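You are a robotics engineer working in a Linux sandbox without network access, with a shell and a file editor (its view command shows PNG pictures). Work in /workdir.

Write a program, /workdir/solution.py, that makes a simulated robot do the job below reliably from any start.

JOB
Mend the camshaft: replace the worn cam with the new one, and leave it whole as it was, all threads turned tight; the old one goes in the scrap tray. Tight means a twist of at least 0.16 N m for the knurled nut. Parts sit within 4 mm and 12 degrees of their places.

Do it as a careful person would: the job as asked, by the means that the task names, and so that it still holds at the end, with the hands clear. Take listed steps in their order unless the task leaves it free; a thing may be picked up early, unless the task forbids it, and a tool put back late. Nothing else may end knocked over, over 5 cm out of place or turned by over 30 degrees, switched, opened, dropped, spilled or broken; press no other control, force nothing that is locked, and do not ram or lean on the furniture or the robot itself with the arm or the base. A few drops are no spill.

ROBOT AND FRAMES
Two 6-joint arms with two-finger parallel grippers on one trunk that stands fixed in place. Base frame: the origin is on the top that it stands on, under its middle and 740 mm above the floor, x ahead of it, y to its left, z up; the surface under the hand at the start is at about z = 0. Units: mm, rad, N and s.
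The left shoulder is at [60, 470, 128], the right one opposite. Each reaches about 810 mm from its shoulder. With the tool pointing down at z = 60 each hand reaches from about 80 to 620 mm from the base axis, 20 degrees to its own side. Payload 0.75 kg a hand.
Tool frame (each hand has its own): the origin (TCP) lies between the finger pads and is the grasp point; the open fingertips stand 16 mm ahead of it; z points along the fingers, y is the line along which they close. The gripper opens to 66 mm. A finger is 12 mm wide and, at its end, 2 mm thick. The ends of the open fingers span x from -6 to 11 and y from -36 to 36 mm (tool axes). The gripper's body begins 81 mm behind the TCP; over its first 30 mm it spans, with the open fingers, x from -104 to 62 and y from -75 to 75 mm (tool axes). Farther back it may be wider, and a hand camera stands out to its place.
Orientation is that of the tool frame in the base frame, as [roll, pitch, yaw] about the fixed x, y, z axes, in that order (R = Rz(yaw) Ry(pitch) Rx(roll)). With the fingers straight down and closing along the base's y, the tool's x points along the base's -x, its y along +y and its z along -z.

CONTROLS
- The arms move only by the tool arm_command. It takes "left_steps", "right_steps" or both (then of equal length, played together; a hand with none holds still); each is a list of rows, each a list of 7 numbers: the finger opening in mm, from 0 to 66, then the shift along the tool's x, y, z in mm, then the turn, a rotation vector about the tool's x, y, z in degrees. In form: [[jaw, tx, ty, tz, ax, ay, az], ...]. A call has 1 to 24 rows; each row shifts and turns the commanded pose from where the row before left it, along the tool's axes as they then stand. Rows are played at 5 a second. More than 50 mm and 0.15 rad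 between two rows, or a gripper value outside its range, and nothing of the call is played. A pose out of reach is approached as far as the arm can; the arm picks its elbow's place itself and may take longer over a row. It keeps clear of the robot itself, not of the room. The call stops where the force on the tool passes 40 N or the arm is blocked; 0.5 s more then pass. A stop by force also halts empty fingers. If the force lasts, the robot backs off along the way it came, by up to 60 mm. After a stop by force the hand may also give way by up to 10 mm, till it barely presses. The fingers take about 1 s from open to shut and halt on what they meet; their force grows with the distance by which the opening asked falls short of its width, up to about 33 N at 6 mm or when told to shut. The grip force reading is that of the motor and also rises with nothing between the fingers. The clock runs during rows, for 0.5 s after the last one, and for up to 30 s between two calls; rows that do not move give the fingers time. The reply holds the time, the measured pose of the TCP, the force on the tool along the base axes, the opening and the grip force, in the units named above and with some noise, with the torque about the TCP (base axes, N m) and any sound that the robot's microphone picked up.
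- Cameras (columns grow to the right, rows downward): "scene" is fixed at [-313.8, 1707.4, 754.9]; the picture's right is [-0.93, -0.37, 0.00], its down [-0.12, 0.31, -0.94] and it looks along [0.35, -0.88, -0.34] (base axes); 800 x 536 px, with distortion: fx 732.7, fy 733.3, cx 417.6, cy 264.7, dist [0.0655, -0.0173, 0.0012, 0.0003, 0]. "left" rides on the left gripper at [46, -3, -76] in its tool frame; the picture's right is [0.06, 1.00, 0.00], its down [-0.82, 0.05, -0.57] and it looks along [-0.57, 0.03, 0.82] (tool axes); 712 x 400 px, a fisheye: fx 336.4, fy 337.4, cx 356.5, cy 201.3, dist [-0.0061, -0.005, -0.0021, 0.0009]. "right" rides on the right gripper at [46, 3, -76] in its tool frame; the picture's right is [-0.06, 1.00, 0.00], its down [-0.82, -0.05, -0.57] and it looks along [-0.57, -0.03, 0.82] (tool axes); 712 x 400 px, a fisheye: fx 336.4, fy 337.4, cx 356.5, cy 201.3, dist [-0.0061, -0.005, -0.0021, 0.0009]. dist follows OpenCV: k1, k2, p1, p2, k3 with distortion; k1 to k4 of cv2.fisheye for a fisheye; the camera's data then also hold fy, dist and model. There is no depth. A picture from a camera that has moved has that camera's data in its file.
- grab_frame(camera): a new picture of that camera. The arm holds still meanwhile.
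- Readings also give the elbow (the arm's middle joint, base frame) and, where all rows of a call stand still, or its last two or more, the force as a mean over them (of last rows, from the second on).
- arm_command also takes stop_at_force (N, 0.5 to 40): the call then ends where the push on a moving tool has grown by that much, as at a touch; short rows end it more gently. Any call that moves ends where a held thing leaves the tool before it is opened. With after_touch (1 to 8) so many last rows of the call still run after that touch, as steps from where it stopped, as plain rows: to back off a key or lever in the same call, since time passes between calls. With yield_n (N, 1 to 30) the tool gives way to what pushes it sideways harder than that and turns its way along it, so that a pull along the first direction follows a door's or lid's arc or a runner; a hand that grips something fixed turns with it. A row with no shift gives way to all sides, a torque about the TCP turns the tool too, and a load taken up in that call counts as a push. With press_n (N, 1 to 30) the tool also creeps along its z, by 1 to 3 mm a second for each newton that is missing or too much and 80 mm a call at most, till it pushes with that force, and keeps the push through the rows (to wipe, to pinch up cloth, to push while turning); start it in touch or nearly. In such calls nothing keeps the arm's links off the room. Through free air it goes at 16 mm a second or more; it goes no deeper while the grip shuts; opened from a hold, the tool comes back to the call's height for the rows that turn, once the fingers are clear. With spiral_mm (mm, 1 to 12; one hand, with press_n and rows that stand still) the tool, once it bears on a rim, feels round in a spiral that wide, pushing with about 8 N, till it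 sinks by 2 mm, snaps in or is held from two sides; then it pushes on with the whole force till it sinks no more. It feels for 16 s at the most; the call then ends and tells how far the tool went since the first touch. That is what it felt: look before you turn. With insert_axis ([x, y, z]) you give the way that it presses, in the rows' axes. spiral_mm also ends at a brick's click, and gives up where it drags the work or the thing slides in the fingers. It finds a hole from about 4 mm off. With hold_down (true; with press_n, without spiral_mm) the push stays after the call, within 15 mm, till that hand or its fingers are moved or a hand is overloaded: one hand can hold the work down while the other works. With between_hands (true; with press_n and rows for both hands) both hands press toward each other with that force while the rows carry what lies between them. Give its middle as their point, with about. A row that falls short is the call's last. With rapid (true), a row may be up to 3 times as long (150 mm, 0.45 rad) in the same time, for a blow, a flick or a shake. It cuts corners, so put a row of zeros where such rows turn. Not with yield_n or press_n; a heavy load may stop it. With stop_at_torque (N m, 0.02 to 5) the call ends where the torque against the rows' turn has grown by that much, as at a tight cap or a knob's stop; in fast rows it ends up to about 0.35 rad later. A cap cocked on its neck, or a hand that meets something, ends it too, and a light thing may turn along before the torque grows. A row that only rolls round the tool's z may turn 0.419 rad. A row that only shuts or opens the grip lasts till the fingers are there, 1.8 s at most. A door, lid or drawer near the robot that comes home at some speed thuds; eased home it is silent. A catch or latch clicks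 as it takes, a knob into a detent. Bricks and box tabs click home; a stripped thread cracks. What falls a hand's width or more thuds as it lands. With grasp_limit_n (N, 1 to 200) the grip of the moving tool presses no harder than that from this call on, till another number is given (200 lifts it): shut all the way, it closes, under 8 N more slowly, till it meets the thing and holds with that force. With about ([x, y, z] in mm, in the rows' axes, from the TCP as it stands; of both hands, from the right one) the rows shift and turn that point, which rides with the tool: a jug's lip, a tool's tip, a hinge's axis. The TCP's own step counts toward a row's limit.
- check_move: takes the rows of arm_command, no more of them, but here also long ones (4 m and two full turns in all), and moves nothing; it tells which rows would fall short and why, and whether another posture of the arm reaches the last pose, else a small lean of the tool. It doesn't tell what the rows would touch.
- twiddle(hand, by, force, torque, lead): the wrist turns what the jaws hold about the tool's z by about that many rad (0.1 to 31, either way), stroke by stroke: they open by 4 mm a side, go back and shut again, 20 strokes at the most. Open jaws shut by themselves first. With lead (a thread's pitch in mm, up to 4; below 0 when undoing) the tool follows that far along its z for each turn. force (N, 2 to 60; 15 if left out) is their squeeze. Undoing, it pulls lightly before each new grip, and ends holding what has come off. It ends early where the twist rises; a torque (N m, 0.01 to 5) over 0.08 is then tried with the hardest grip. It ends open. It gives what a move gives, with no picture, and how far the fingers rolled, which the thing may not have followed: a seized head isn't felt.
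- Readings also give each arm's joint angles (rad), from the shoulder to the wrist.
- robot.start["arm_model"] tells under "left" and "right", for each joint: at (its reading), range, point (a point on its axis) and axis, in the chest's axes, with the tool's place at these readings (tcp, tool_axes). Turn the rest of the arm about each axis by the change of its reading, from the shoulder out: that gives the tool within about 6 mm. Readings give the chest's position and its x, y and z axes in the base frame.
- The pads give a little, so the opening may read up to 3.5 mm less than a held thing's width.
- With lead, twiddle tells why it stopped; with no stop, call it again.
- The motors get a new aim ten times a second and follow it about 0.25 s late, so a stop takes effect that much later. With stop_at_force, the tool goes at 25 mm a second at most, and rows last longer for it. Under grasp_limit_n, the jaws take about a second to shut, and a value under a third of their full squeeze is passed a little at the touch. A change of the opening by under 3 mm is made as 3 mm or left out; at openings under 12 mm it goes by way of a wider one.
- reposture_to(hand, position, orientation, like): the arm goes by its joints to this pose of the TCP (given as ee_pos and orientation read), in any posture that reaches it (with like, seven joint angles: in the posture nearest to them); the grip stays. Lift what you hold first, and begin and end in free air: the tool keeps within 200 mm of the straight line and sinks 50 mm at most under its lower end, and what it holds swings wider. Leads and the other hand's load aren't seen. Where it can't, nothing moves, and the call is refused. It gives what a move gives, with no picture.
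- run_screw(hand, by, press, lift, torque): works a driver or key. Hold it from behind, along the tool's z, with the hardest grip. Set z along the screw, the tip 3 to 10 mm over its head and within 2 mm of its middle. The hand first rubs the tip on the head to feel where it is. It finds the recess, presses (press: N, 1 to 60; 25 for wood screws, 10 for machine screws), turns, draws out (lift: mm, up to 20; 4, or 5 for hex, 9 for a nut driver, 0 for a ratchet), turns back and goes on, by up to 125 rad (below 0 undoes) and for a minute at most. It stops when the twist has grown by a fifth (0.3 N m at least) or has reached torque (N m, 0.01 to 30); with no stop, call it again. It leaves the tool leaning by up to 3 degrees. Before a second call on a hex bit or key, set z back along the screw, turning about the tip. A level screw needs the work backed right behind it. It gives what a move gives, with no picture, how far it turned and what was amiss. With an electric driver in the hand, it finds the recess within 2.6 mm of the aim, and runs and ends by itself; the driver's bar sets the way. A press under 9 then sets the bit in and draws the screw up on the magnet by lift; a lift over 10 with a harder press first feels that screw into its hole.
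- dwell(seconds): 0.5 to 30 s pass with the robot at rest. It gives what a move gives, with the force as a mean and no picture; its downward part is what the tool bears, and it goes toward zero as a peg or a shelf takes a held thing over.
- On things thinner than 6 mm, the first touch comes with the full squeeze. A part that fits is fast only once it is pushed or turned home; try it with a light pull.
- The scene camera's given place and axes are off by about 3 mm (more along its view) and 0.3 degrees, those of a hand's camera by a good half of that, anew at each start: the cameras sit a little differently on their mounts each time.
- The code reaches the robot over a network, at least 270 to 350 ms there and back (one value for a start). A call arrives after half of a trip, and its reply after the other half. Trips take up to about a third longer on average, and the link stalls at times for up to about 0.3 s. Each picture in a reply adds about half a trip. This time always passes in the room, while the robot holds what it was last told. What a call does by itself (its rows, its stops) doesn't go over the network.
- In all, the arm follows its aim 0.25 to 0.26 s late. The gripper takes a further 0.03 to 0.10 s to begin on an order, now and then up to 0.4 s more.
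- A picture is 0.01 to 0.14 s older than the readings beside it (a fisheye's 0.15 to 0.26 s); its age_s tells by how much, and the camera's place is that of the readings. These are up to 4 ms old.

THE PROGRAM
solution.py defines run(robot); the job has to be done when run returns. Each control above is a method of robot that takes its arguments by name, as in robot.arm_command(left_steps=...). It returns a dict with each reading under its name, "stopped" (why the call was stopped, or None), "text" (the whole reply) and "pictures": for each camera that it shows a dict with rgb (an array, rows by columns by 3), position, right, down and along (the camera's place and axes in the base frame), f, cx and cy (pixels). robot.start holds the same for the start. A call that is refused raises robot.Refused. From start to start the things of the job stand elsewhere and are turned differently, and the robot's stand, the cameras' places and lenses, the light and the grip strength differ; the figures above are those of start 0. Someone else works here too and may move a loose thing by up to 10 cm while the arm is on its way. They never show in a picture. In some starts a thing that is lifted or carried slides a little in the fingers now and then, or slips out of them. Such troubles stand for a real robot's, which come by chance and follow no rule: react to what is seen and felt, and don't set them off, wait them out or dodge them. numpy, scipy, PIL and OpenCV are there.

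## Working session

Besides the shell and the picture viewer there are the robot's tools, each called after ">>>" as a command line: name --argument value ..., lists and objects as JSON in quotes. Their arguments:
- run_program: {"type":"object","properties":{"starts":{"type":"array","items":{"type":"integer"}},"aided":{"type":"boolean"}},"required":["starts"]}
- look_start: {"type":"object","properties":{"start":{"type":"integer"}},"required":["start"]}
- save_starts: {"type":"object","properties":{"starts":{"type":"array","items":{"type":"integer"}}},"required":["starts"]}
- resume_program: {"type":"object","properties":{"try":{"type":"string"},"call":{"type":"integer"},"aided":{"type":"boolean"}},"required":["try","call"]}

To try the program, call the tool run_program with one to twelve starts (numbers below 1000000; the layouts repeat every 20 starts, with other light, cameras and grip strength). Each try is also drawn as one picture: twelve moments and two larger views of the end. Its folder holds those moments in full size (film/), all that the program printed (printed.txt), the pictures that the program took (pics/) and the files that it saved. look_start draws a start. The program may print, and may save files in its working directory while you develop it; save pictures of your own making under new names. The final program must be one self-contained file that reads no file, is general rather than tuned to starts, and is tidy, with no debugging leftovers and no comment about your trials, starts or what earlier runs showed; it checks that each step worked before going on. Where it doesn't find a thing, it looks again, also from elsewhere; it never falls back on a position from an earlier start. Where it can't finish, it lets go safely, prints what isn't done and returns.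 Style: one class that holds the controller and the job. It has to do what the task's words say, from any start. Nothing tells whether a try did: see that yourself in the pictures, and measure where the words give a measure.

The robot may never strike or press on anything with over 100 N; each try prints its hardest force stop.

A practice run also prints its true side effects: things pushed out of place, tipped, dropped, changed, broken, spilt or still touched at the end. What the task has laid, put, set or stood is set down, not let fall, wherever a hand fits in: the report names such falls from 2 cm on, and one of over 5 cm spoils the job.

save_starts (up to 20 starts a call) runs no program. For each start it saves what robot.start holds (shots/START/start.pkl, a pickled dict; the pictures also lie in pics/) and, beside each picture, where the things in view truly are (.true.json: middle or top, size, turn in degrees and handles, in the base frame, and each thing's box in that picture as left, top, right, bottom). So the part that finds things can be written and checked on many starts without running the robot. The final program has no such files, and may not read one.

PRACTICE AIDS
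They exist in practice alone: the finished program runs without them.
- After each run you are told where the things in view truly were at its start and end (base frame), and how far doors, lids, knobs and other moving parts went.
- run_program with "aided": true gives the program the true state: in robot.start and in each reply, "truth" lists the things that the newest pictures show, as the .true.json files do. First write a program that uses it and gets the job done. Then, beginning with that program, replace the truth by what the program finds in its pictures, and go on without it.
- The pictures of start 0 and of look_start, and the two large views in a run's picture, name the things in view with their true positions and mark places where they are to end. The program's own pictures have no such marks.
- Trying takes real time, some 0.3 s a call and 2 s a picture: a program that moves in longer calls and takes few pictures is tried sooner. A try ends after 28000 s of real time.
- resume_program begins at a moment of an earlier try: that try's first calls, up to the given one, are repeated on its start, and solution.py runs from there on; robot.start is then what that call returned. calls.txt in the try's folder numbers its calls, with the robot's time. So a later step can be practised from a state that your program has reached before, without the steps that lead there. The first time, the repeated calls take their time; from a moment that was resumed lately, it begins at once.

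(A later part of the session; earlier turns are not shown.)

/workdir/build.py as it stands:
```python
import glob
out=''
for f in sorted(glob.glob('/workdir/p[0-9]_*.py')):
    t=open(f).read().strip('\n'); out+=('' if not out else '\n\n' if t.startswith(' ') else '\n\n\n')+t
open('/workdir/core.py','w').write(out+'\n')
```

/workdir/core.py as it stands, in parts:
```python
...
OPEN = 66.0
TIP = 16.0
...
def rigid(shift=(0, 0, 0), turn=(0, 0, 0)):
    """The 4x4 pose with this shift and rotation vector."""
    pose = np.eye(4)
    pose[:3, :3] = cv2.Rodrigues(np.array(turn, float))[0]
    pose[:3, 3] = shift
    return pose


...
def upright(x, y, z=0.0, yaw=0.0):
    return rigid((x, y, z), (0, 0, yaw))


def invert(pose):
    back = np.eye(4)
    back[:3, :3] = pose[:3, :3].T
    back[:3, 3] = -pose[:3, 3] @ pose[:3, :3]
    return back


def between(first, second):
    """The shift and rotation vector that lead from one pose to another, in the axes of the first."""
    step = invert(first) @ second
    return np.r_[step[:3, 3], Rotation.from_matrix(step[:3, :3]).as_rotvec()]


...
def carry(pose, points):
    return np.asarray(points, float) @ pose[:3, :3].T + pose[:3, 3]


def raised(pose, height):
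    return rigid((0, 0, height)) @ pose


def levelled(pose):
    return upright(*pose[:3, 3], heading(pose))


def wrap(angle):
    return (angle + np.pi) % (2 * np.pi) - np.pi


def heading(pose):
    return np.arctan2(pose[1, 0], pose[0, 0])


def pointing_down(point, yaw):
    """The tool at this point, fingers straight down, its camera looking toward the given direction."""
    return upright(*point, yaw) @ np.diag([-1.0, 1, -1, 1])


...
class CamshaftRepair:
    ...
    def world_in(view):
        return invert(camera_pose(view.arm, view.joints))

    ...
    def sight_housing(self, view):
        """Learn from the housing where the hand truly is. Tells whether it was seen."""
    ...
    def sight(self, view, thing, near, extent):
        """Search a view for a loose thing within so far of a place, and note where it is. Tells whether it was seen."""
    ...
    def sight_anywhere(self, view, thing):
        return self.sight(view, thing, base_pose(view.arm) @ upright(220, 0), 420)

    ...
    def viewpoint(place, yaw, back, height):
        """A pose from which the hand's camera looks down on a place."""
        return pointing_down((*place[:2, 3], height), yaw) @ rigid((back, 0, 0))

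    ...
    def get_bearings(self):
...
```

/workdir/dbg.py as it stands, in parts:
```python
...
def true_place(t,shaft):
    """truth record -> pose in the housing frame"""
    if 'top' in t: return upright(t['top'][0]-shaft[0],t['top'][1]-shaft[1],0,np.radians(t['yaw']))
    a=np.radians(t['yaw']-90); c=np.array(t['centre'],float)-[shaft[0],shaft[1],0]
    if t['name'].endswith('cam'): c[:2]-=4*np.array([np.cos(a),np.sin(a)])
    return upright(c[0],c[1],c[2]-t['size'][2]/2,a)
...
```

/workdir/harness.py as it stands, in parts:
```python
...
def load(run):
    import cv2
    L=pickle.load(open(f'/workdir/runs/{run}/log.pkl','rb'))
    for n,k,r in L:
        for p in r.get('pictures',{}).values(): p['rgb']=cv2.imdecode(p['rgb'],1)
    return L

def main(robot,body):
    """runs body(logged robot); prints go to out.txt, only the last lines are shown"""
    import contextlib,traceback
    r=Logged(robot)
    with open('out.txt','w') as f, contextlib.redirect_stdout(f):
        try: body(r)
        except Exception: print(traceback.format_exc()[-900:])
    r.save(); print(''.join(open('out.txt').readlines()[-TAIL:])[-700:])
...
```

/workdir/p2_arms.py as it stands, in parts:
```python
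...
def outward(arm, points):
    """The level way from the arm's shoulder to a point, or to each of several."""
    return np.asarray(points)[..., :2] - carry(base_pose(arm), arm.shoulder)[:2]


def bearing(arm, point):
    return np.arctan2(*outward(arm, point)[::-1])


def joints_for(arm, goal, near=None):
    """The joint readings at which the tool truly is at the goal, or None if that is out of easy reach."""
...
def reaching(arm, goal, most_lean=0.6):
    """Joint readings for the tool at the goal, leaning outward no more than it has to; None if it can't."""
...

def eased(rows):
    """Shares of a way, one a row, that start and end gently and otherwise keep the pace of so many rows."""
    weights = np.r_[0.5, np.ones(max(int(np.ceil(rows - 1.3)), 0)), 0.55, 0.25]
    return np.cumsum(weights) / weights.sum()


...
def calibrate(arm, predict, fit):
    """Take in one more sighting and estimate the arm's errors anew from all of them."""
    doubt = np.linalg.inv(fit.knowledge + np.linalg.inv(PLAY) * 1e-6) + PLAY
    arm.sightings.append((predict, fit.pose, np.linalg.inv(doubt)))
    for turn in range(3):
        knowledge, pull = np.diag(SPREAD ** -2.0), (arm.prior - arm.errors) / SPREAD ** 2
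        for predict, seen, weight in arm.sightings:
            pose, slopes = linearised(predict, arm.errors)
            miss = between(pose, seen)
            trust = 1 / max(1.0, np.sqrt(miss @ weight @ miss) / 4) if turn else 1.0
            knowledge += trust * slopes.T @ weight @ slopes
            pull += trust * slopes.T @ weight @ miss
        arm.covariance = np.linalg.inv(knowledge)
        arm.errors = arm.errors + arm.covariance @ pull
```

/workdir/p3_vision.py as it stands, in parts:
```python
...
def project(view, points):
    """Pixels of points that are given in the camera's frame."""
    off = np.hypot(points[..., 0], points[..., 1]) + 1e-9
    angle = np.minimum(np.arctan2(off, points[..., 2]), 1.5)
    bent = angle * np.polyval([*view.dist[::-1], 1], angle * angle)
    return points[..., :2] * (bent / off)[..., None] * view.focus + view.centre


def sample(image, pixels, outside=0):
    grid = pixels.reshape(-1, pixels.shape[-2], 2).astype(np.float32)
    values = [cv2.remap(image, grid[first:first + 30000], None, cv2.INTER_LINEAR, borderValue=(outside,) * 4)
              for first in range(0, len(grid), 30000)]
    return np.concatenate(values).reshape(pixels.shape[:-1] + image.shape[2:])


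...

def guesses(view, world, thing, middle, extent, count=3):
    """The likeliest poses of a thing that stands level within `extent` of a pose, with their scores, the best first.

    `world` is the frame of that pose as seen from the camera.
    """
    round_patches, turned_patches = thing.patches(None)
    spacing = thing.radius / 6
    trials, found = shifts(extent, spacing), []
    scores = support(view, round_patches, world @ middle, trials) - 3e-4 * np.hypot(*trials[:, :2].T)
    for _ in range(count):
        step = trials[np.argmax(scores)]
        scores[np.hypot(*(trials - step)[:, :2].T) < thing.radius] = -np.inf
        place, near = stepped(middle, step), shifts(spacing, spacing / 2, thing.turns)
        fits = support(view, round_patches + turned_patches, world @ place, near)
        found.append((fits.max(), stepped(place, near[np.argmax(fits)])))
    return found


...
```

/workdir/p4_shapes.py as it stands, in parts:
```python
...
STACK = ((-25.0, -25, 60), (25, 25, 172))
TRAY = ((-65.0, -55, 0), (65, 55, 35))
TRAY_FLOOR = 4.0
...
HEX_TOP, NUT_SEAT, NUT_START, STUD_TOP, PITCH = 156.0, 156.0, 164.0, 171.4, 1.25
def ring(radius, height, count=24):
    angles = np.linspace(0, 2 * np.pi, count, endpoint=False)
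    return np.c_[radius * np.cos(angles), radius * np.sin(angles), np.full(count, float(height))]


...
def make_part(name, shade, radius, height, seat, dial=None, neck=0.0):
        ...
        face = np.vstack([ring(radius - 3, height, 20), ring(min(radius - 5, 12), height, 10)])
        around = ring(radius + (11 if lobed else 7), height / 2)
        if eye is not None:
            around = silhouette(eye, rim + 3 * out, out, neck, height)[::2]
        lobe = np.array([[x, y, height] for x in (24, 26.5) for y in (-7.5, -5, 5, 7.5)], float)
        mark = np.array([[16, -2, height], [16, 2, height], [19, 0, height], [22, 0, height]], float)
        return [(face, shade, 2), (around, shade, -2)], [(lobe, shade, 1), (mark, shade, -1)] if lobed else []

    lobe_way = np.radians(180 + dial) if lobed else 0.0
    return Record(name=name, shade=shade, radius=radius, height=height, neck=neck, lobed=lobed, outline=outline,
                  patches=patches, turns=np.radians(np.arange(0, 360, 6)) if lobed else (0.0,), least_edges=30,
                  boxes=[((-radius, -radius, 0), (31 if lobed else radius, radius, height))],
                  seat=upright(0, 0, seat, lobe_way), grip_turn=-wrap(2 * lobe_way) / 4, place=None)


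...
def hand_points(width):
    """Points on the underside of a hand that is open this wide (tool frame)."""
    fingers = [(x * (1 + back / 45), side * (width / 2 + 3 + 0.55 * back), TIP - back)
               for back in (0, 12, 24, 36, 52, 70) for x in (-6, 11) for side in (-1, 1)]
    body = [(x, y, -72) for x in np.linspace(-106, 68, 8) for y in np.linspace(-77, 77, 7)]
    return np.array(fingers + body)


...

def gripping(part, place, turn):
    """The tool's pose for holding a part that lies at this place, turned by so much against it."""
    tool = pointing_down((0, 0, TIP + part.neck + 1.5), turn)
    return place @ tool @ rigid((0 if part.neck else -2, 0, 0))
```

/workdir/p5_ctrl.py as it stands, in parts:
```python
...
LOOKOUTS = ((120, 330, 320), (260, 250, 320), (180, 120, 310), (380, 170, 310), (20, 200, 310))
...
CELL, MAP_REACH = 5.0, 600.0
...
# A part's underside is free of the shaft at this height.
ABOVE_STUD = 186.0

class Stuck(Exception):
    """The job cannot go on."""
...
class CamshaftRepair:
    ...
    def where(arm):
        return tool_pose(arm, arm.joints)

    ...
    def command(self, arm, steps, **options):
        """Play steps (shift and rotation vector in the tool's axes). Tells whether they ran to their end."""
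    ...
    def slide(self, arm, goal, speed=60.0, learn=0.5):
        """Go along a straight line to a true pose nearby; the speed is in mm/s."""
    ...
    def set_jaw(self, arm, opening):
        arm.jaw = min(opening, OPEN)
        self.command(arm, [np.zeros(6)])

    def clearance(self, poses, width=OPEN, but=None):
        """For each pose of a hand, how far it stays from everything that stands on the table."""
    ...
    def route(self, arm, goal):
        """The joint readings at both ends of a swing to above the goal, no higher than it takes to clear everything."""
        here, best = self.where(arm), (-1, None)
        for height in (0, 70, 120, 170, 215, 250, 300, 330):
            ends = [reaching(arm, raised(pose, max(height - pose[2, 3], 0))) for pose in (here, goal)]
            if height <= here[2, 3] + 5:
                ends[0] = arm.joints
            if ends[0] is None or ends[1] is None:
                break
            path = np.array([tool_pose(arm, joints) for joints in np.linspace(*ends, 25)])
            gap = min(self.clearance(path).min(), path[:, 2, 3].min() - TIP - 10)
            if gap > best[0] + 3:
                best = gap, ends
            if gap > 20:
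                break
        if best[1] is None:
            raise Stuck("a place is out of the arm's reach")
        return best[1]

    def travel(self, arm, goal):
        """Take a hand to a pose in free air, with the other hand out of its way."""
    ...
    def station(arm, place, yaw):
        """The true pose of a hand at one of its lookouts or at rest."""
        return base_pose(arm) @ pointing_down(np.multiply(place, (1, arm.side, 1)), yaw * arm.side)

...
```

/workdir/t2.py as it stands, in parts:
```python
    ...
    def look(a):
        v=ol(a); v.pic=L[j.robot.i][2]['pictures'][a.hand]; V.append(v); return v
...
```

View /workdir/v/a.jpg

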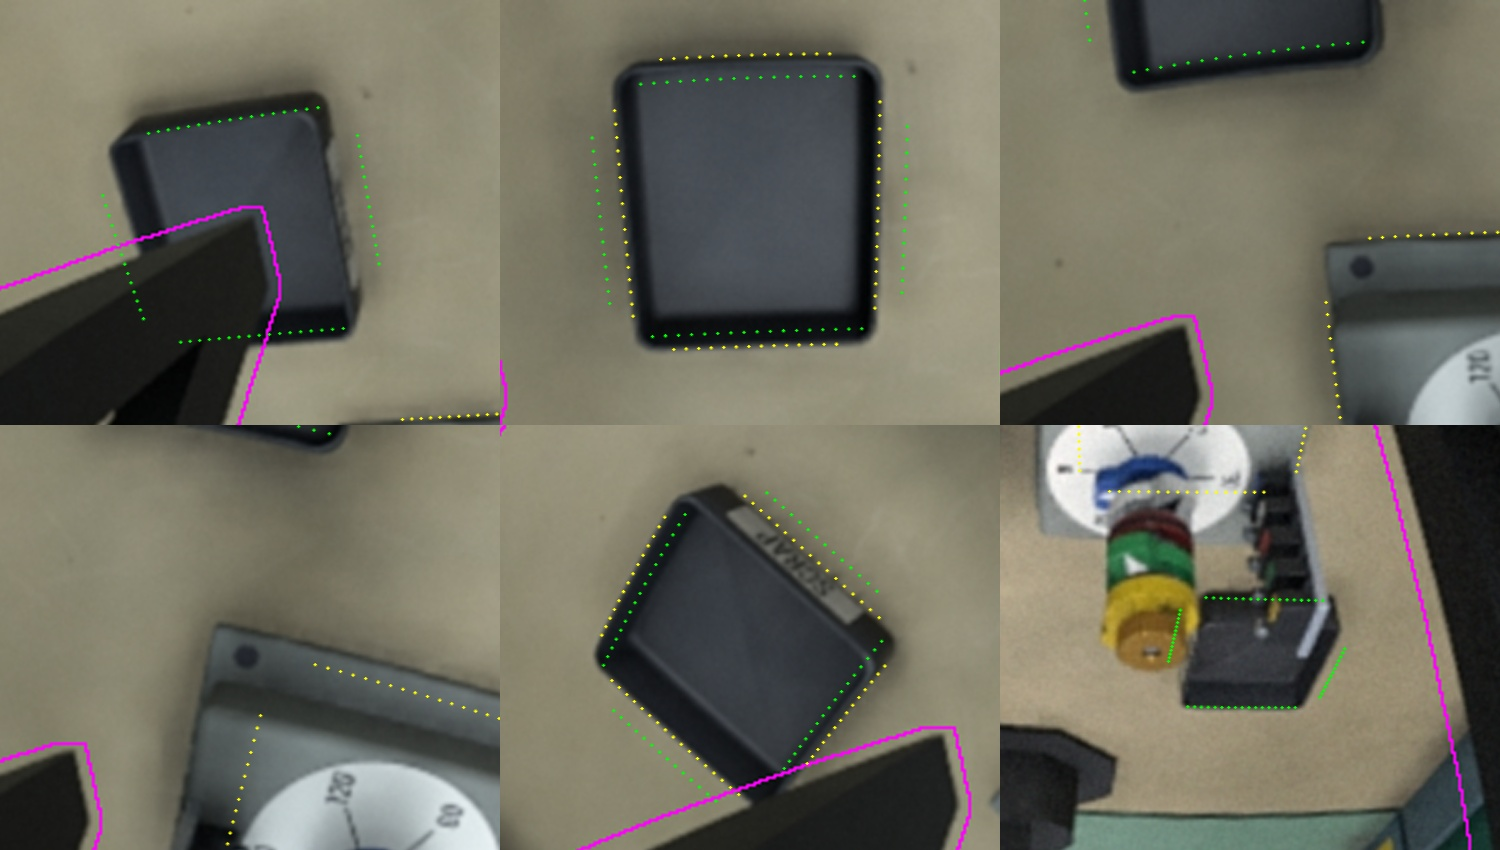

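```bash
cd /workdir && python3 - <<'E'
s=open('dbg.py').read()
s=s.replace("a=np.radians(t['yaw']-90); c=","a=np.radians(t['yaw']-90*(t['name']!='scrap tray')); c=")
open('dbg.py','w').write(s)
s=open('p4_shapes.py').read()
s=s.replace("TRAY = ((-65.0, -55, 0), (65, 55, 35))","TRAY = ((-64.0, -54, 0), (64, 54, 35))")
s=s.replace('''    lobe_way = np.radians(180 + dial) if lobed else 0.0
''','''    def grips(turns):
        return np.array([pointing_down((0, 0, TIP + neck + 1.5), turn) @ rigid((0 if neck else -2, 0, 0)) for turn in turns])

    # A cam is held by its round flanks; on the shaft, the fingers also have to keep off the switches.
    lobe_way = np.radians(180 + dial) if lobed else 0.0
    any_turns = np.radians([0, 30, -30, 180, 150, -150] if lobed else np.arange(0, 360, 30))
    shaft_turns = np.array([0, np.pi]) - wrap(2 * lobe_way) / 4 if lobed else any_turns
''')
s=s.replace("seat=upright(0, 0, seat, lobe_way), grip_turn=-wrap(2 * lobe_way) / 4, place=None)","any_grips=grips(any_turns), grips=grips(shaft_turns), seat=upright(0, 0, seat, lobe_way), place=None)")
s=s[:s.index('def gripping')]
s=s.replace("return np.array(fingers + body)","return np.array([(0, 0, TIP + 2)] + fingers + body)")
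open('p4_shapes.py','w').write(s)
s=open('p3_vision.py').read()
s=s.replace("extent, count=3):","extent, count=5):")
open('p3_vision.py','w').write(s)
s=open('p5_ctrl.py').read()
s=s.replace("ABOVE_STUD = 186.0","ABOVE_STUD = 190.0").replace("if gap > 20:","if gap > 14:").replace("path[:, 2, 3].min() - TIP - 10)","path[:, 2, 3].min() - TIP - 15)")
open('p5_ctrl.py','w').write(s)
s=open('p2_arms.py').read()
s=s.replace('''def eased(''','''def can_work_at(arm, pose):
    """Whether the hand reaches this pose, and a little above it, upright and with room to spare in its joints."""
    postures = [joints_for(arm, raised(pose, height)) for height in (0, 45)]
    return all(joints is not None and joints[2] > arm.limits[2, 0] + 0.15 and abs(joints[5]) < 2.75 for joints in postures)


def wrist_turn(arm, poses):
    """For each pose of the tool, how far its camera looks away from straight ahead of the shoulder."""
    out = outward(arm, poses[:, :3, 3])
    return abs(wrap(np.arctan2(-poses[:, 1, 0], -poses[:, 0, 0]) - np.arctan2(out[:, 1], out[:, 0])))


def eased(''')
open('p2_arms.py','w').write(s)
E
cat > p7_hand.py <<'E'
    # ------------------------------------------------------------ loose parts

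    def search(self, thing):
        """Look for a loose thing round its last place, then all over the table."""
        last = upright(*thing.place[:2, 3])
        arms = sorted((self.left, self.right), key=lambda arm: np.linalg.norm(outward(arm, last[:3, 3])))
        nearby = [(arms[0], self.viewpoint(last, bearing(arms[0], last[:3, 3]) + turn, 70, 250)) for turn in (0, 2, -2)]
        lookouts = [(arm, self.station(arm, lookout, -np.pi / 2)) for arm in arms for lookout in LOOKOUTS]
        for arm, pose in nearby + lookouts:
            if reaching(arm, pose) is not None and self.clearance(pose)[0] > 10:
                self.travel(arm, pose)
                view = self.look(arm)
                if self.sight(view, thing, last, 140) or self.sight_anywhere(view, thing):
                    return
        raise Stuck(f"the {thing.name} cannot be found")

    def best_grip(self, arm, part, grips):
        """The grip that leaves the hand the most room where the part lies, or None if none can be had."""
        poses = part.place @ grips
        gaps = self.clearance(poses, but=part)
        for index in np.argsort(wrist_turn(arm, poses) - np.minimum(gaps, 25)):
            if gaps[index] > 5 and can_work_at(arm, poses[index]):
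                return grips[index]
        return None

    def choose_spot(self, arm, taker=None, grip=None):
        """A free place for the held part; if a taker is named, one where that hand can get it by this grip."""
        part, uses = arm.load, [(arm, invert(arm.grip))] + ([(taker, grip)] if taker else [])
        spots = np.argwhere(self.bare[::3, ::3] > 45) * 3 * CELL - MAP_REACH
        for hand, _ in uses:
            spots = spots[abs(np.linalg.norm(outward(hand, spots), axis=1) - 390) < 185]
        for thing in self.things:
            if thing.place is not None:
                spots = spots[np.linalg.norm(spots - thing.place[:2, 3], axis=1) > thing.radius + 60]
        remote = np.linalg.norm(spots + 0.4 * outward(self.left, np.zeros(3)), axis=1)
        nearest = np.argsort(remote)[:300]
        places = np.array([upright(*spot, 0, yaw) for spot in spots[nearest] for yaw in np.radians(np.arange(0, 360, 30))])
        if len(places):
            gaps = np.min([self.clearance(places @ grip) for _, grip in uses], axis=0)
            cost = 0.05 * remote[nearest].repeat(12) + sum(wrist_turn(hand, places @ grip) for hand, grip in uses)
            for index in np.argsort(cost - np.minimum(gaps, 30)):
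                if gaps[index] > 8 and all(can_work_at(hand, places[index] @ grip) for hand, grip in uses):
                    return places[index]
        raise Stuck(f"there is no free place for the {part.name}")

    def grasp(self, arm, part, grip):
        """Shut the fingers on a part. If what they find is not as wide as that part, they open again."""
        self.set_jaw(arm, 0)
        if abs(arm.width - (2 * part.radius - 1.6)) > 3:
            self.set_jaw(arm, OPEN)
            return False
        arm.load, arm.grip, part.place = part, invert(grip if part.lobed else part.grips[0]), None
        return True

    def release(self, arm):
        part, arm.load = arm.load, None
        part.place = levelled(self.where(arm) @ arm.grip)
        self.set_jaw(arm, 2 * part.radius + 12)

    def move_load(self, arm, place, height, speed=60.0, learn=0.5):
        """Take the held part straight to a height over a place. Gives by how much it has stayed above that."""
        self.slide(arm, raised(place, height - place[2, 3]) @ invert(arm.grip), speed, learn)
        return (self.where(arm) @ arm.grip)[2, 3] - height

    def pick(self, arm, part, grip):
        """Pick a part up if it still lies where it was seen last. Tells whether the hand has it."""
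        arm.jaw, planned = OPEN, part.place @ grip
        self.travel(arm, raised(planned, 80) @ rigid((20, 0, 0)))
        if not self.sight(self.look(arm), part, part.place, 30):
            self.search(part)
            return False
        goal = part.place @ grip
        if (np.linalg.norm(between(planned, goal).reshape(2, 3), axis=1) > [10, 0.2]).any():
            return False
        self.slide(arm, raised(goal, part.height + 8), 120)
        self.slide(arm, goal, 50)
        held = self.where(arm)[2, 3] < goal[2, 3] + 5 and self.grasp(arm, part, grip)
        self.slide(arm, raised(goal, 40))
        return held

    def lay(self, arm, place):
        """Lower the held part onto a place and let go. If it meets something on the way, it is lifted again."""
        self.move_load(arm, place, place[2, 3] + 14, 120)
        rests = self.move_load(arm, place, place[2, 3] - 3, 40, 0) < 8
        if rests:
            self.release(arm)
        self.slide(arm, raised(self.where(arm), 45), 100)
        return rests

    def set_down(self, arm, taker=None, grip=None):
        """Put the held part on a free spot of the table."""
        for _ in range(5):
            place = self.choose_spot(arm, taker, grip)
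            self.travel(arm, raised(place, 100) @ invert(arm.grip))
            view = self.look(arm)
            pixels = project(view, carry(self.world_in(view) @ place, np.vstack([ring(r, 0) for r in (8, 20, 32, 40)])))
            covered = sample(((view.shades["table"] < 0.3) * view.clear).astype(np.float32), pixels).mean()
            if covered < 0.1 and self.lay(arm, place):
                return
            row, column = ((place[:2, 3] + MAP_REACH) / CELL).astype(int)
            self.bare[max(row - 10, 0):row + 11, max(column - 10, 0):column + 11] = 0
        raise Stuck(f"the {arm.load.name} could not be set down")

    def fetch(self, arm, part, grips):
        """Get a loose part into a hand by one of these grips. If it lies badly for that, it is shifted first."""
        for _ in range(8):
            options = [(arm, self.best_grip(arm, part, grips))]
            options += [(hand, self.best_grip(hand, part, part.any_grips)) for hand in (self.left, self.right)]
            for count, (hand, grip) in enumerate(options):
                if grip is not None:
                    break
            else:
                raise Stuck(f"neither hand can get at the {part.name}")
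            if self.pick(hand, part, grip):
                if count == 0:
                    return
                self.set_down(hand, arm, grips[0])
        raise Stuck(f"the {part.name} could not be picked up")

    def put_in_tray(self, arm):
        for _ in range(4):
            places = self.tray.place @ [upright(0, 0, TRAY_FLOOR, yaw) for yaw in np.radians(np.arange(0, 360, 15))]
            poses = places @ invert(arm.grip)
            order = np.argsort(wrist_turn(arm, poses) - self.clearance(poses, 2 * arm.load.radius + 12))
            index = next((index for index in order if can_work_at(arm, poses[index])), None)
            if index is None:
                raise Stuck("the scrap tray is out of reach")
            before = self.tray.place
            self.travel(arm, raised(poses[index], 170) @ rigid((-15, 0, 0)))
            if not self.sight(self.look(arm), self.tray, before, 40):
                self.search(self.tray)
            elif np.linalg.norm((self.tray.place - before)[:2, 3]) < 12:
                place = rigid((self.tray.place - before)[:3, 3]) @ places[index]
                self.move_load(arm, place, 60, 150)
                if self.lay(arm, place):
                    return
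        raise Stuck("the worn cam could not be put in the scrap tray")

    # ------------------------------------------------------------ the shaft

    def reach_down_shaft(self, part):
        """Bring the open fingers round the topmost part. Gives the grip."""
        arm = self.left
        grip = min(part.grips, key=lambda grip: (part.seat @ grip)[0, 0])
        arm.jaw, above = OPEN, raised(part.seat @ grip, ABOVE_STUD - part.seat[2, 3])
        self.travel(arm, raised(above, 10) @ rigid((25, 0, 0)))
        self.sight_housing(self.look(arm))
        self.slide(arm, above)
        self.slide(arm, raised(part.seat @ grip, 12), 100)
        self.slide(arm, part.seat @ grip, 40)
        return grip

    def take_off(self, part):
        arm = self.left
        if not self.grasp(arm, part, self.reach_down_shaft(part)):
            raise Stuck(f"the {part.name} could not be gripped on the shaft")
        if self.move_load(arm, part.seat, ABOVE_STUD, 50, 0) < -10:
            raise Stuck(f"the {part.name} does not come off the shaft")

    def put_on(self, part):
        arm, seat = self.left, part.seat[2, 3]
        for _ in range(4):
            self.travel(arm, raised(part.seat, ABOVE_STUD - seat) @ invert(arm.grip))
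            self.sight_housing(self.look(arm))
            self.move_load(arm, part.seat, STUD_TOP + 5)
            if (self.move_load(arm, part.seat, HEX_TOP + 5, 40) < 6 and self.move_load(arm, part.seat, HEX_TOP - 10, 30, 0) < 6
                    and self.move_load(arm, part.seat, seat - 3, 40, 0) < 7):
                self.release(arm)
                self.slide(arm, raised(self.where(arm), ABOVE_STUD - seat), 100)
                part.place = None
                return
            self.move_load(arm, part.seat, ABOVE_STUD, 50, 0)
        raise Stuck(f"the {part.name} does not go onto the shaft")

    def roll(self, arm, reading, pace=0.41, **options):
        """Turn the wrist alone to this reading, by so much a row."""
        angle = reading - arm.joints[5]
        rows = max(int(np.ceil(abs(angle) / pace)), 1)
        return self.command(arm, [np.array([0, 0, 0, 0, 0, -angle / rows])] * rows, **options)

    def centre_on_nut(self, arm, height):
        here = self.where(arm)
        goal = upright(0, 0, height, heading(here) + np.pi) @ self.nut.grips[0]
        miss = between(here, goal)
        if np.hypot(*miss[:2]) > 1 or abs(miss[2]) > 1.5:
            self.slide(arm, goal, 20, 0.3)

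    def undo_nut(self):
        arm, nut, height = self.left, self.nut, NUT_SEAT
        self.reach_down_shaft(nut)
        for _ in range(14):
            arm.jaw = 2 * nut.radius + 12
            self.roll(arm, -STROKE / 2)
            self.centre_on_nut(arm, height)
            if not self.grasp(arm, nut, None):
                raise Stuck("the nut could not be gripped")
            self.roll(arm, STROKE / 2)
            height = min(height + PITCH * STROKE / (2 * np.pi), NUT_START + 0.5)
            if height > NUT_START:
                here = self.where(arm)
                self.slide(arm, raised(here, 9), 30, 0)
                if self.where(arm)[2, 3] > here[2, 3] + 5:
                    self.slide(arm, raised(here, ABOVE_STUD - NUT_START))
                    return
                self.slide(arm, here, 30, 0)
            self.release(arm)
        raise Stuck("the nut does not come off")
E
sed -i 's/^ABOVE_STUD = 190.0/ABOVE_STUD = 190.0\n# How far the wrist turns the nut with one grip.\nSTROKE = 5.6/' p5_ctrl.py
python3 build.py
cat > trace.py <<'E'
# dev tracing: wraps the controller's methods and prints what they did
np.set_printoptions(precision=1,suppress=True,linewidth=200)
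def fmt(b): return '%s%s'%(np.round(b[:3],1),np.round(np.degrees(b[3:]),1))
def short(v):
    if isinstance(v,Record): return getattr(v,'hand',None) or getattr(v,'name',None) or 'view'
    if isinstance(v,np.ndarray): return '(%.0f %.0f %.1f %.0f)'%(*v[:3,3],np.degrees(heading(v) if v[2,2]>0 else wrap(heading(v)+np.pi))) if v.shape==(4,4) else 'arr'
    if isinstance(v,(float,np.floating)): return '%.1f'%v
    return str(v)[:30]
def trace(j,quiet=('where','take_in','read_pose','world_in','clearance','station','viewpoint','route','follow','command','swing','describe','best_grip','anchor','sight_anywhere')):
    depth=[0]
    def wrapm(name,f):
        def g(*a,**k):
            n=len(j.robot.log) if hasattr(j.robot,'log') else j.robot.i
            leaf=name in ('slide','set_jaw','roll','sight','sight_load','sight_housing','choose_spot','sight_fingers','look','move_load','grasp','release','travel')
            head='  '*depth[0]+name+' '+' '.join(map(short,a))
            if not leaf: print('#%d %.0fs'%(n,j.reply['time']),head)
            depth[0]+=1; hide=name in ('travel','move_load','grasp','release'); depth.append(hide)
            try: r=f(*a,**k)
            finally: depth[0]-=1; depth.pop()
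            if leaf and name!='look' and not any(depth[1:]):
                x=''
                if name in('slide','travel'): x=fmt(between(a[1],j.where(a[0])))
                if name=='move_load': x=fmt(between(raised(a[1],a[2]-a[1][2,3]),j.where(a[0])@a[0].grip))
                if name in('slide','move_load'): x+=' F%s'%np.round(j.reply[a[0].hand+'_contact_force']).astype(int)
                if name in('set_jaw','grasp'): x='w %.1f'%a[0].width
                if name=='roll': x='q6 %.2f T %s '%(a[0].joints[5],j.reply[a[0].hand+'_torque'][2])+short(j.where(a[0]))
                if name=='sight_load': x=fmt(between(pointing_down((0,0,0),0),pointing_down((0,0,0),0)@a[0].arm.grip@np.diag([-1.,1,-1,1])))
                if name.startswith('sight') and FITS: x+=' fit %d %.2f %s'%(FITS[-1].good,FITS[-1].share,fmt(FITS[-1].step)); FITS.clear()
                if name=='sight' and r: x+=short(a[1].place)
                if j.reply.get('stopped'): x+=' STOP '+str(j.reply['stopped'])[:60]
                print('#%d'%n,head,'->',short(r),x)
            return r
        return g
    for name in dir(type(j)):
        if not name.startswith('_') and name not in quiet: setattr(j,name,wrapm(name,getattr(j,name)))
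FITS=[]; _fe=fit_edges
def fit_edges(*a,**k):
    f=_fe(*a,**k); FITS.append(f); return f
E
cat > solution.py <<'E'
for f in ('core','harness','trace'): exec(open('/workdir/%s.py'%f).read())
def run(robot): main(robot,body)
def body(r):
    j=CamshaftRepair(r); trace(j); j.get_bearings(); L,R=j.left,j.right
    j.undo_nut(); j.set_down(L)
    for p in j.upper_parts: j.take_off(p); j.set_down(L)
    j.take_off(j.worn); j.set_down(L,R,j.worn.any_grips[0])
    j.fetch(R,j.worn,j.worn.any_grips); j.put_in_tray(R)
    for p in [j.new]+j.upper_parts[::-1]: j.fetch(L,p,p.grips); j.put_on(p)
    j.fetch(L,j.nut,j.nut.grips); j.travel(L,upright(0,0,ABOVE_STUD)@invert(L.grip)); j.sight_housing(j.look(L))
    pickle.dump({h:{k:v for k,v in vars(a).items() if k not in('sightings','load')} for h,a in(('left',L),('right',R))},open('arms.pkl','wb'))
E
```

```text
(no output)
```

>>> run_program --starts '[20]' --aided true

```text
start 20: the program ran to its end; ended at 228 s after 114 calls; force stops 0; side effects: cs cam green is still touched; picture: runs/012_start20/film.png
truly, at the start (base frame, mm): blue cam middle [241.0, 90.0, 65.0], turned -90.0 degrees; white cam middle [247.0, 94.0, 86.0], turned 150.0 degrees; new cam middle [215.0, -130.0, 6.0], turned 144.0 degrees; green cam middle [243.0, 94.0, 128.0], turned -150.0 degrees; yellow cam middle [243.0, 87.0, 149.0], turned -30.0 degrees; knurled nut middle [245.0, 90.0, 165.0], turned -90.0 degrees; worn cam middle [247.0, 87.0, 107.0], turned 30.0 degrees; scrap tray top [415.0, -130.0, 4.0], turned -110.0 degrees; cam switch housing middle [257.0, 90.0, 85.0], turned -90.0 degrees; scrap tray middle [415.0, -130.0, 18.0], turned -110.0 degrees; timing chart middle [409.0, 460.0, 133.0], turned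 -108.0 degrees
truly, at the end (base frame, mm): blue cam middle [241.0, 90.0, 65.0], turned -90.0 degrees; white cam middle [247.0, 93.0, 86.0], turned 150.0 degrees; new cam middle [215.0, -130.0, 6.0], turned 144.0 degrees; cam spacer middle [245.0, 90.0, 118.0], turned -90.0 degrees; green cam middle [242.0, 96.0, 193.0], turned -154.0 degrees; cam spacer middle [21.0, 240.0, 5.0], turned -150.0 degrees; yellow cam middle [93.0, 199.0, 6.0], turned -151.0 degrees; knurled nut middle [171.0, 254.0, 9.0], turned 150.0 degrees; worn cam middle [247.0, 86.0, 107.0], turned 30.0 degrees; scrap tray top [415.0, -130.0, 4.0], turned -110.0 degrees; cam switch housing middle [257.0, 90.0, 85.0], turned -90.0 degrees; scrap tray middle [415.0, -130.0, 18.0], turned -110.0 degrees; timing chart middle [409.0, 460.0, 133.0], turned -108.0 degrees
  File "<string>", line 771, in route
<run_path>.Stuck: a place is out of the arm's reach
```

```bash
cd /workdir && cut -c1-190 runs/012_start20/out.txt | grep -v "set_jaw\| roll " 
```

```text
#1 0s get_bearings 
#5 8s   survey right
#7     sight_fingers view -> None  fit 60 1.00 [ 4.3 -0.7 -1.4][ 0.2 -0.  -0.1]
#8 11s     discover_housing view
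#8       sight_housing view -> True  fit 111 0.87 [ -4.7 -24.2  21.8][ 1.9  3.3 22.4]
#12     sight_housing view -> True  fit 108 0.83 [ 3.7 -3.  -2.2][ 0.2 -0.1 -0. ]
#12     sight_housing view -> True  fit 101 0.81 [-5.2 -2.8 -2.9][0.3 0.3 0.4]
#14     sight_housing view -> True  fit 110 0.91 [ 0.5  0.  -0.2][-0.   0.   0.2]
#16     sight_housing view -> True  fit 109 0.87 [ 0.6 -0.6 -0.6][-0.1 -0.   0.1]
#17 27s   survey left
#19     sight_fingers view -> None  fit 58 0.97 [ 0.3 -1.1 -3.2][-0.  -0.2  0.1]
#20 30s     discover_housing view
#20       sight_housing view -> False  fit 63 0.54 [ 12.8  -5.4 -11.1][ -1.2   2.  -10.7]
#20       sight_housing view -> False  fit 12 0.10 [43.1 25.1 30.6][ 0.1 -3.7  9. ]
#20       sight_housing view -> False  fit 23 0.18 [-8.3 75.1 13.6][ 3.5 -0.6 13.8]
#20       sight_housing view -> False  fit 28 0.22 [35.8 94.6 25.1][ 6.5 -2.7  7.9]
#20       sight_housing view -> False  fit 50 0.57 [-34.8 -76.7 -12.8][-0.8  2.4 -1.5]
#22 33s     discover_housing view
#22       sight_housing view -> True  fit 113 0.90 [-5.6 -7.1 -5.2][-0.6  3.1 -4.3]
#24     sight_housing view -> True  fit 63 0.77 [7.4 5.9 1.6][ 0.6 -0.6  0.2]
#24     sight_housing view -> True  fit 116 0.95 [4.8 2.3 2.1][-0.1  0.1  0.1]
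#26     sight_housing view -> True  fit 108 0.93 [-0.6 -0.2 -0. ][-0.   0.1  0.1]
#28     sight_housing view -> True  fit 144 0.91 [ 0.7 -2.1 -0. ][-0.6 -0.2  0. ]
#30     sight_housing view -> True  fit 117 0.93 [-0.3  1.5 -0.8][ 0.2 -0.2  0. ]
#30   sight view scrap tray (-23 -88 -1.9 1) 420 -> False  fit 13 0.21 [-8.  -6.8 -6.1][-0.1 -0.1 -0.8]
#30   sight view scrap tray (-23 -88 -1.9 1) 420 -> False  fit 30 0.48 [12.3 -1.2 12.4][ -0.1  -0.2 -20.9]
#30   sight view scrap tray (-23 -88 -1.9 1) 420 -> True  fit 43 0.69 [-12.   -6.1  -0.5][ 0.  -0.1 -3. ](180 -224 -2.4 70)
#30   sight view new cam (-23 -88 -1.9 1) 420 -> True  fit 76 0.87 [ 0.7 -0.2  0.6][-0.1 -0.  -0.5](-32 -224 -1.3 55)
#30 48s   map_table [namespace(tone=array([[[0. , 
#30 48s undo_nut 
#30 48s   reach_down_shaft nut
#30     travel left (-25 0 220.5 0) -> None [-0.1 -0.  -0.7][ 0.1  0.1 -0.1]
#32     sight_housing view -> True  fit 137 0.91 [-0.1  0.2  0.3][-0.1  0.   0.1]
#32     slide left (0 0 210.5 0) -> True [1.8 0.4 2.8][-0.4  0.2 -0.1] F[-4  7 -2]
#33     slide left (0 0 188.5 0) 100 -> True [ 0.1 -0.9 -1. ][ 0. -0.  0.] F[ 1 -1  3]
#34     slide left (0 0 176.5 0) 40 -> True [-1.  -0.1 -0.5][ 0.  -0.   0.1] F[ 0 -1  2]
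#36 63s   centre_on_nut left 156.0
#36     slide left (0 0 176.5 135) 20 0.3 -> True [-0.2  0.2  2.6][ 0.1 -0.1  0.3] F[ 2 -3 -1]
#37   grasp left nut None -> True w 32.2
#39   release left -> None 
#41 74s   centre_on_nut left 157.1
#41     slide left (0 0 177.6 136) 20 0.3 -> True [-1.   0.4  0.3][ 0.1 -0.2  0.3] F[ 0  0 -2]
#42   grasp left nut None -> True w 33.0
#44   release left -> None 
#46 86s   centre_on_nut left 158.2
#46   grasp left nut None -> True w 33.0
#48   release left -> None 
#50 96s   centre_on_nut left 159.3
#50   grasp left nut None -> True w 32.2
#52   release left -> None 
#54 106s   centre_on_nut left 160.5
#54   grasp left nut None -> True w 33.0
#56   release left -> None 
#58 116s   centre_on_nut left 161.6
#58   grasp left nut None -> True w 32.8
#60   release left -> None 
#62 125s   centre_on_nut left 162.7
#62   grasp left nut None -> True w 32.5
#64   release left -> None 
#66 135s   centre_on_nut left 163.8
#66     slide left (0 0 184.3 135) 20 0.3 -> True [-0.3 -0.4  1.1][-0.   0.1  0.2] F[-4  7 -3]
#67   grasp left nut None -> True w 33.3
#69   slide left (-1 0 192.1 95) 30 0 -> True [-0.8  0.2  1.4][-0.2 -0.3  0.1] F[-1  4 -5]
#70   slide left (-1 0 209.1 95) -> True [-1.   0.3  1.1][-0.3 -0.5  0. ] F[ 0  0 -5]
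#71 145s set_down left
#71   choose_spot left None None -> (-75 165 0.0 -60) 
#71   travel left (-75 165 120.5 -60) -> None [-0.8  0.3  0.9][-0.2 -0.2  0.5]
#74     sight_load view -> None [ 0.   0.  20.5][0. 0. 0.] fit 43 0.60 [1.1 0.1 0.9][ 0.   1.8 -0. ]
#74 152s   lay left (-75 165 0.0 -60)
#74     move_load left (-75 165 0.0 -60) 14.0 120 -> 0.9 [0.5 0.1 0.9][ 0.  -0.3  0. ] F[1 0 2]
#75     move_load left (-75 165 0.0 -60) -3.0 40 0 -> 2.0 [1.  0.1 2. ][-0.1 -0.3  0.1] F[-1  3 10]
#76     release left -> None 
#77     slide left (-75 165 62.8 -60) 100 -> True [ 0.9 -0.6 -0.1][ 0.1 -0.1 -0.3] F[ 0 -1 -5]
#78 159s take_off yellow cam
#78 159s   reach_down_shaft yellow cam
#78     travel left (-20 -11 217.5 30) -> None [0.1 0.5 3.1][-0.6  0.   0.3]
#81     sight_housing view -> True  fit 126 0.92 [0.1 0.1 0.2][-0.1 -0.1  0. ]
#81     slide left (2 1 207.5 30) -> True [ 1.  -3.2  0.4][-0.3  0.1 -0.1] F[ 4 -9  3]
#82     slide left (2 1 172.5 30) 100 -> True [-0.8 -1.3  0.2][0.1 0.2 0.1] F[ 4 -9  2]
#83     slide left (2 1 160.5 30) 40 -> True [-1.  -0.2 -0.3][ 0.4 -0.2  0.3] F[ 4 -6  2]
#84   grasp left yellow cam (-2 1 17.5 150) -> True w 44.8
#85   move_load left (0 0 143.0 -120) 190.0 50 0 -> -1.9 [-2.1 -3.2 -1.9][-0.2  0.4  0.4] F[ 0  1 -4]
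#86 174s set_down left
#86   choose_spot left None None -> (-150 105 0.0 120) 
#86   travel left (-150 103 117.5 -90) -> None [0.7 0.1 0.8][ 0.  -0.   0.1]
#89     sight_load view -> None [ 3.4  0.1 16.7][ -1.   -0.2 145.4] fit 58 0.67 [ 1.2 -0.8  0.8][0.3 0.7 4.6]
#89 180s   lay left (-150 105 0.0 120)
#89     move_load left (-150 105 0.0 120) 14.0 120 -> 0.8 [ 1.6 -0.9  0.8][ 0.  -0.1  0.2] F[ 0 -1  2]
#90     move_load left (-150 105 0.0 120) -3.0 40 0 -> 4.1 [ 0.4 -0.4  4.1][ 0.   0.1 -0.1] F[ 0  4 23]
#91     release left -> None 
#92     slide left (-156 102 62.4 -94) 100 -> True [ 1.5 -0.3  0.4][-0.   0.2  0.2] F[ 0  0 -5]
#93 187s take_off upper spacer
#93 187s   reach_down_shaft upper spacer
#93     travel left (-23 0 217.5 0) -> None [ 0.5 -0.8  5.1][-0.4  0.5 -0.2]
#96     sight_housing view -> True  fit 126 0.84 [ 0.  -0.   0.3][-0.  -0.   0.1]
#96     slide left (2 0 207.5 0) -> True [ 0.7 -1.   2.8][-0.2  0.1 -0.2] F[-2  5 -2]
#97     slide left (2 0 162.5 0) 100 -> True [-1.5 -2.3 -0.6][-0.  -0.   0.1] F[ 0 -2  3]
#98     slide left (2 0 150.5 0) 40 -> True [-0.9 -0.7 -0.2][ 0.1 -0.2  0. ] F[ 3 -4  3]
#99   grasp left upper spacer (2 0 17.5 0) -> True w 30.8
#100   move_load left (0 0 133.0 0) 190.0 50 0 -> -2.9 [-1.8  2.3 -2.9][ 0.2  0.2 -0. ] F[ 0  0 -5]
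#101 203s set_down left
#101   choose_spot left None None -> (-225 150 0.0 -60) 
#101   travel left (-224 148 117.5 -60) -> None [3.2 1.8 0.5][-0.1  0.   0.2]
#104     sight_load view -> None [ 2.   0.  17.5][0. 0. 0.] fit 42 0.58 [ 3.3  0.1 -3.1][-0.1  6.7  0.5]
#104 208s   lay left (-225 150 0.0 -60)
#104     move_load left (-225 150 0.0 -60) 14.0 120 -> 0.9 [ 0.3 -0.   0.9][ 0.1 -0.  -0.2] F[-1 -1  2]
#105     move_load left (-225 150 0.0 -60) -3.0 40 0 -> 3.0 [1.1 0.7 3. ][0.1 0.1 0.1] F[-1  3 21]
#106     release left -> None 
#107     slide left (-228 145 62.7 -60) 100 -> True [ 0.2  1.2 -0.6][ 0.2 -0.2 -0.4] F[ 0  0 -5]
#108 215s take_off green cam
#108 215s   reach_down_shaft green cam
#108     travel left (-20 12 217.5 -30) -> None [-0.4  2.   7.9][-0.4  0.9  0.2]
#110     sight_housing view -> True  fit 120 0.86 [ 0.1 -0.4  0.3][-0.   0.   0.1]
#110     slide left (2 -1 207.5 -30) -> True [-0.9 -1.4  3.8][-0.5  0.5 -0.2] F[-5  8 -3]
#111     slide left (2 -1 151.9 -30) 100 -> True [-0.7 -0.7 -0.7][ 0.  -0.4  0.2] F[1 0 4]
#112     slide left (2 -1 139.9 -30) 40 -> True [-1.4 -2.3 -0.2][ 0.4 -0.2  0. ] F[1 0 2]
#113   grasp left green cam (-2 -1 17.5 -150) -> True w 44.8
#114   move_load left (0 0 122.4 120) 190.0 50 0 -> -2.7 [ 0.2 -1.1 -2.7][ 0.1 -0.5  0.1] F[ 0 -1 -5]
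#115 228s set_down left
#115   choose_spot left None None -> (-270 75 0.0 150) 
Traceback (most recent call last):
  File "<string>", line 28, in main
  File "solution.py", line 6, in body
    for p in j.upper_parts: j.take_off(p); j.set_down(L)
                                           ~~~~~~~~~~^^^
  File "<string>", line 18, in g
  File "<string>", line 1025, in set_down
  File "<string>", line 18, in g
  File "<string>", line 780, in travel
  File "<string>", line 771, in route
<run_path>.Stuck: a place is out of the arm's reach
```

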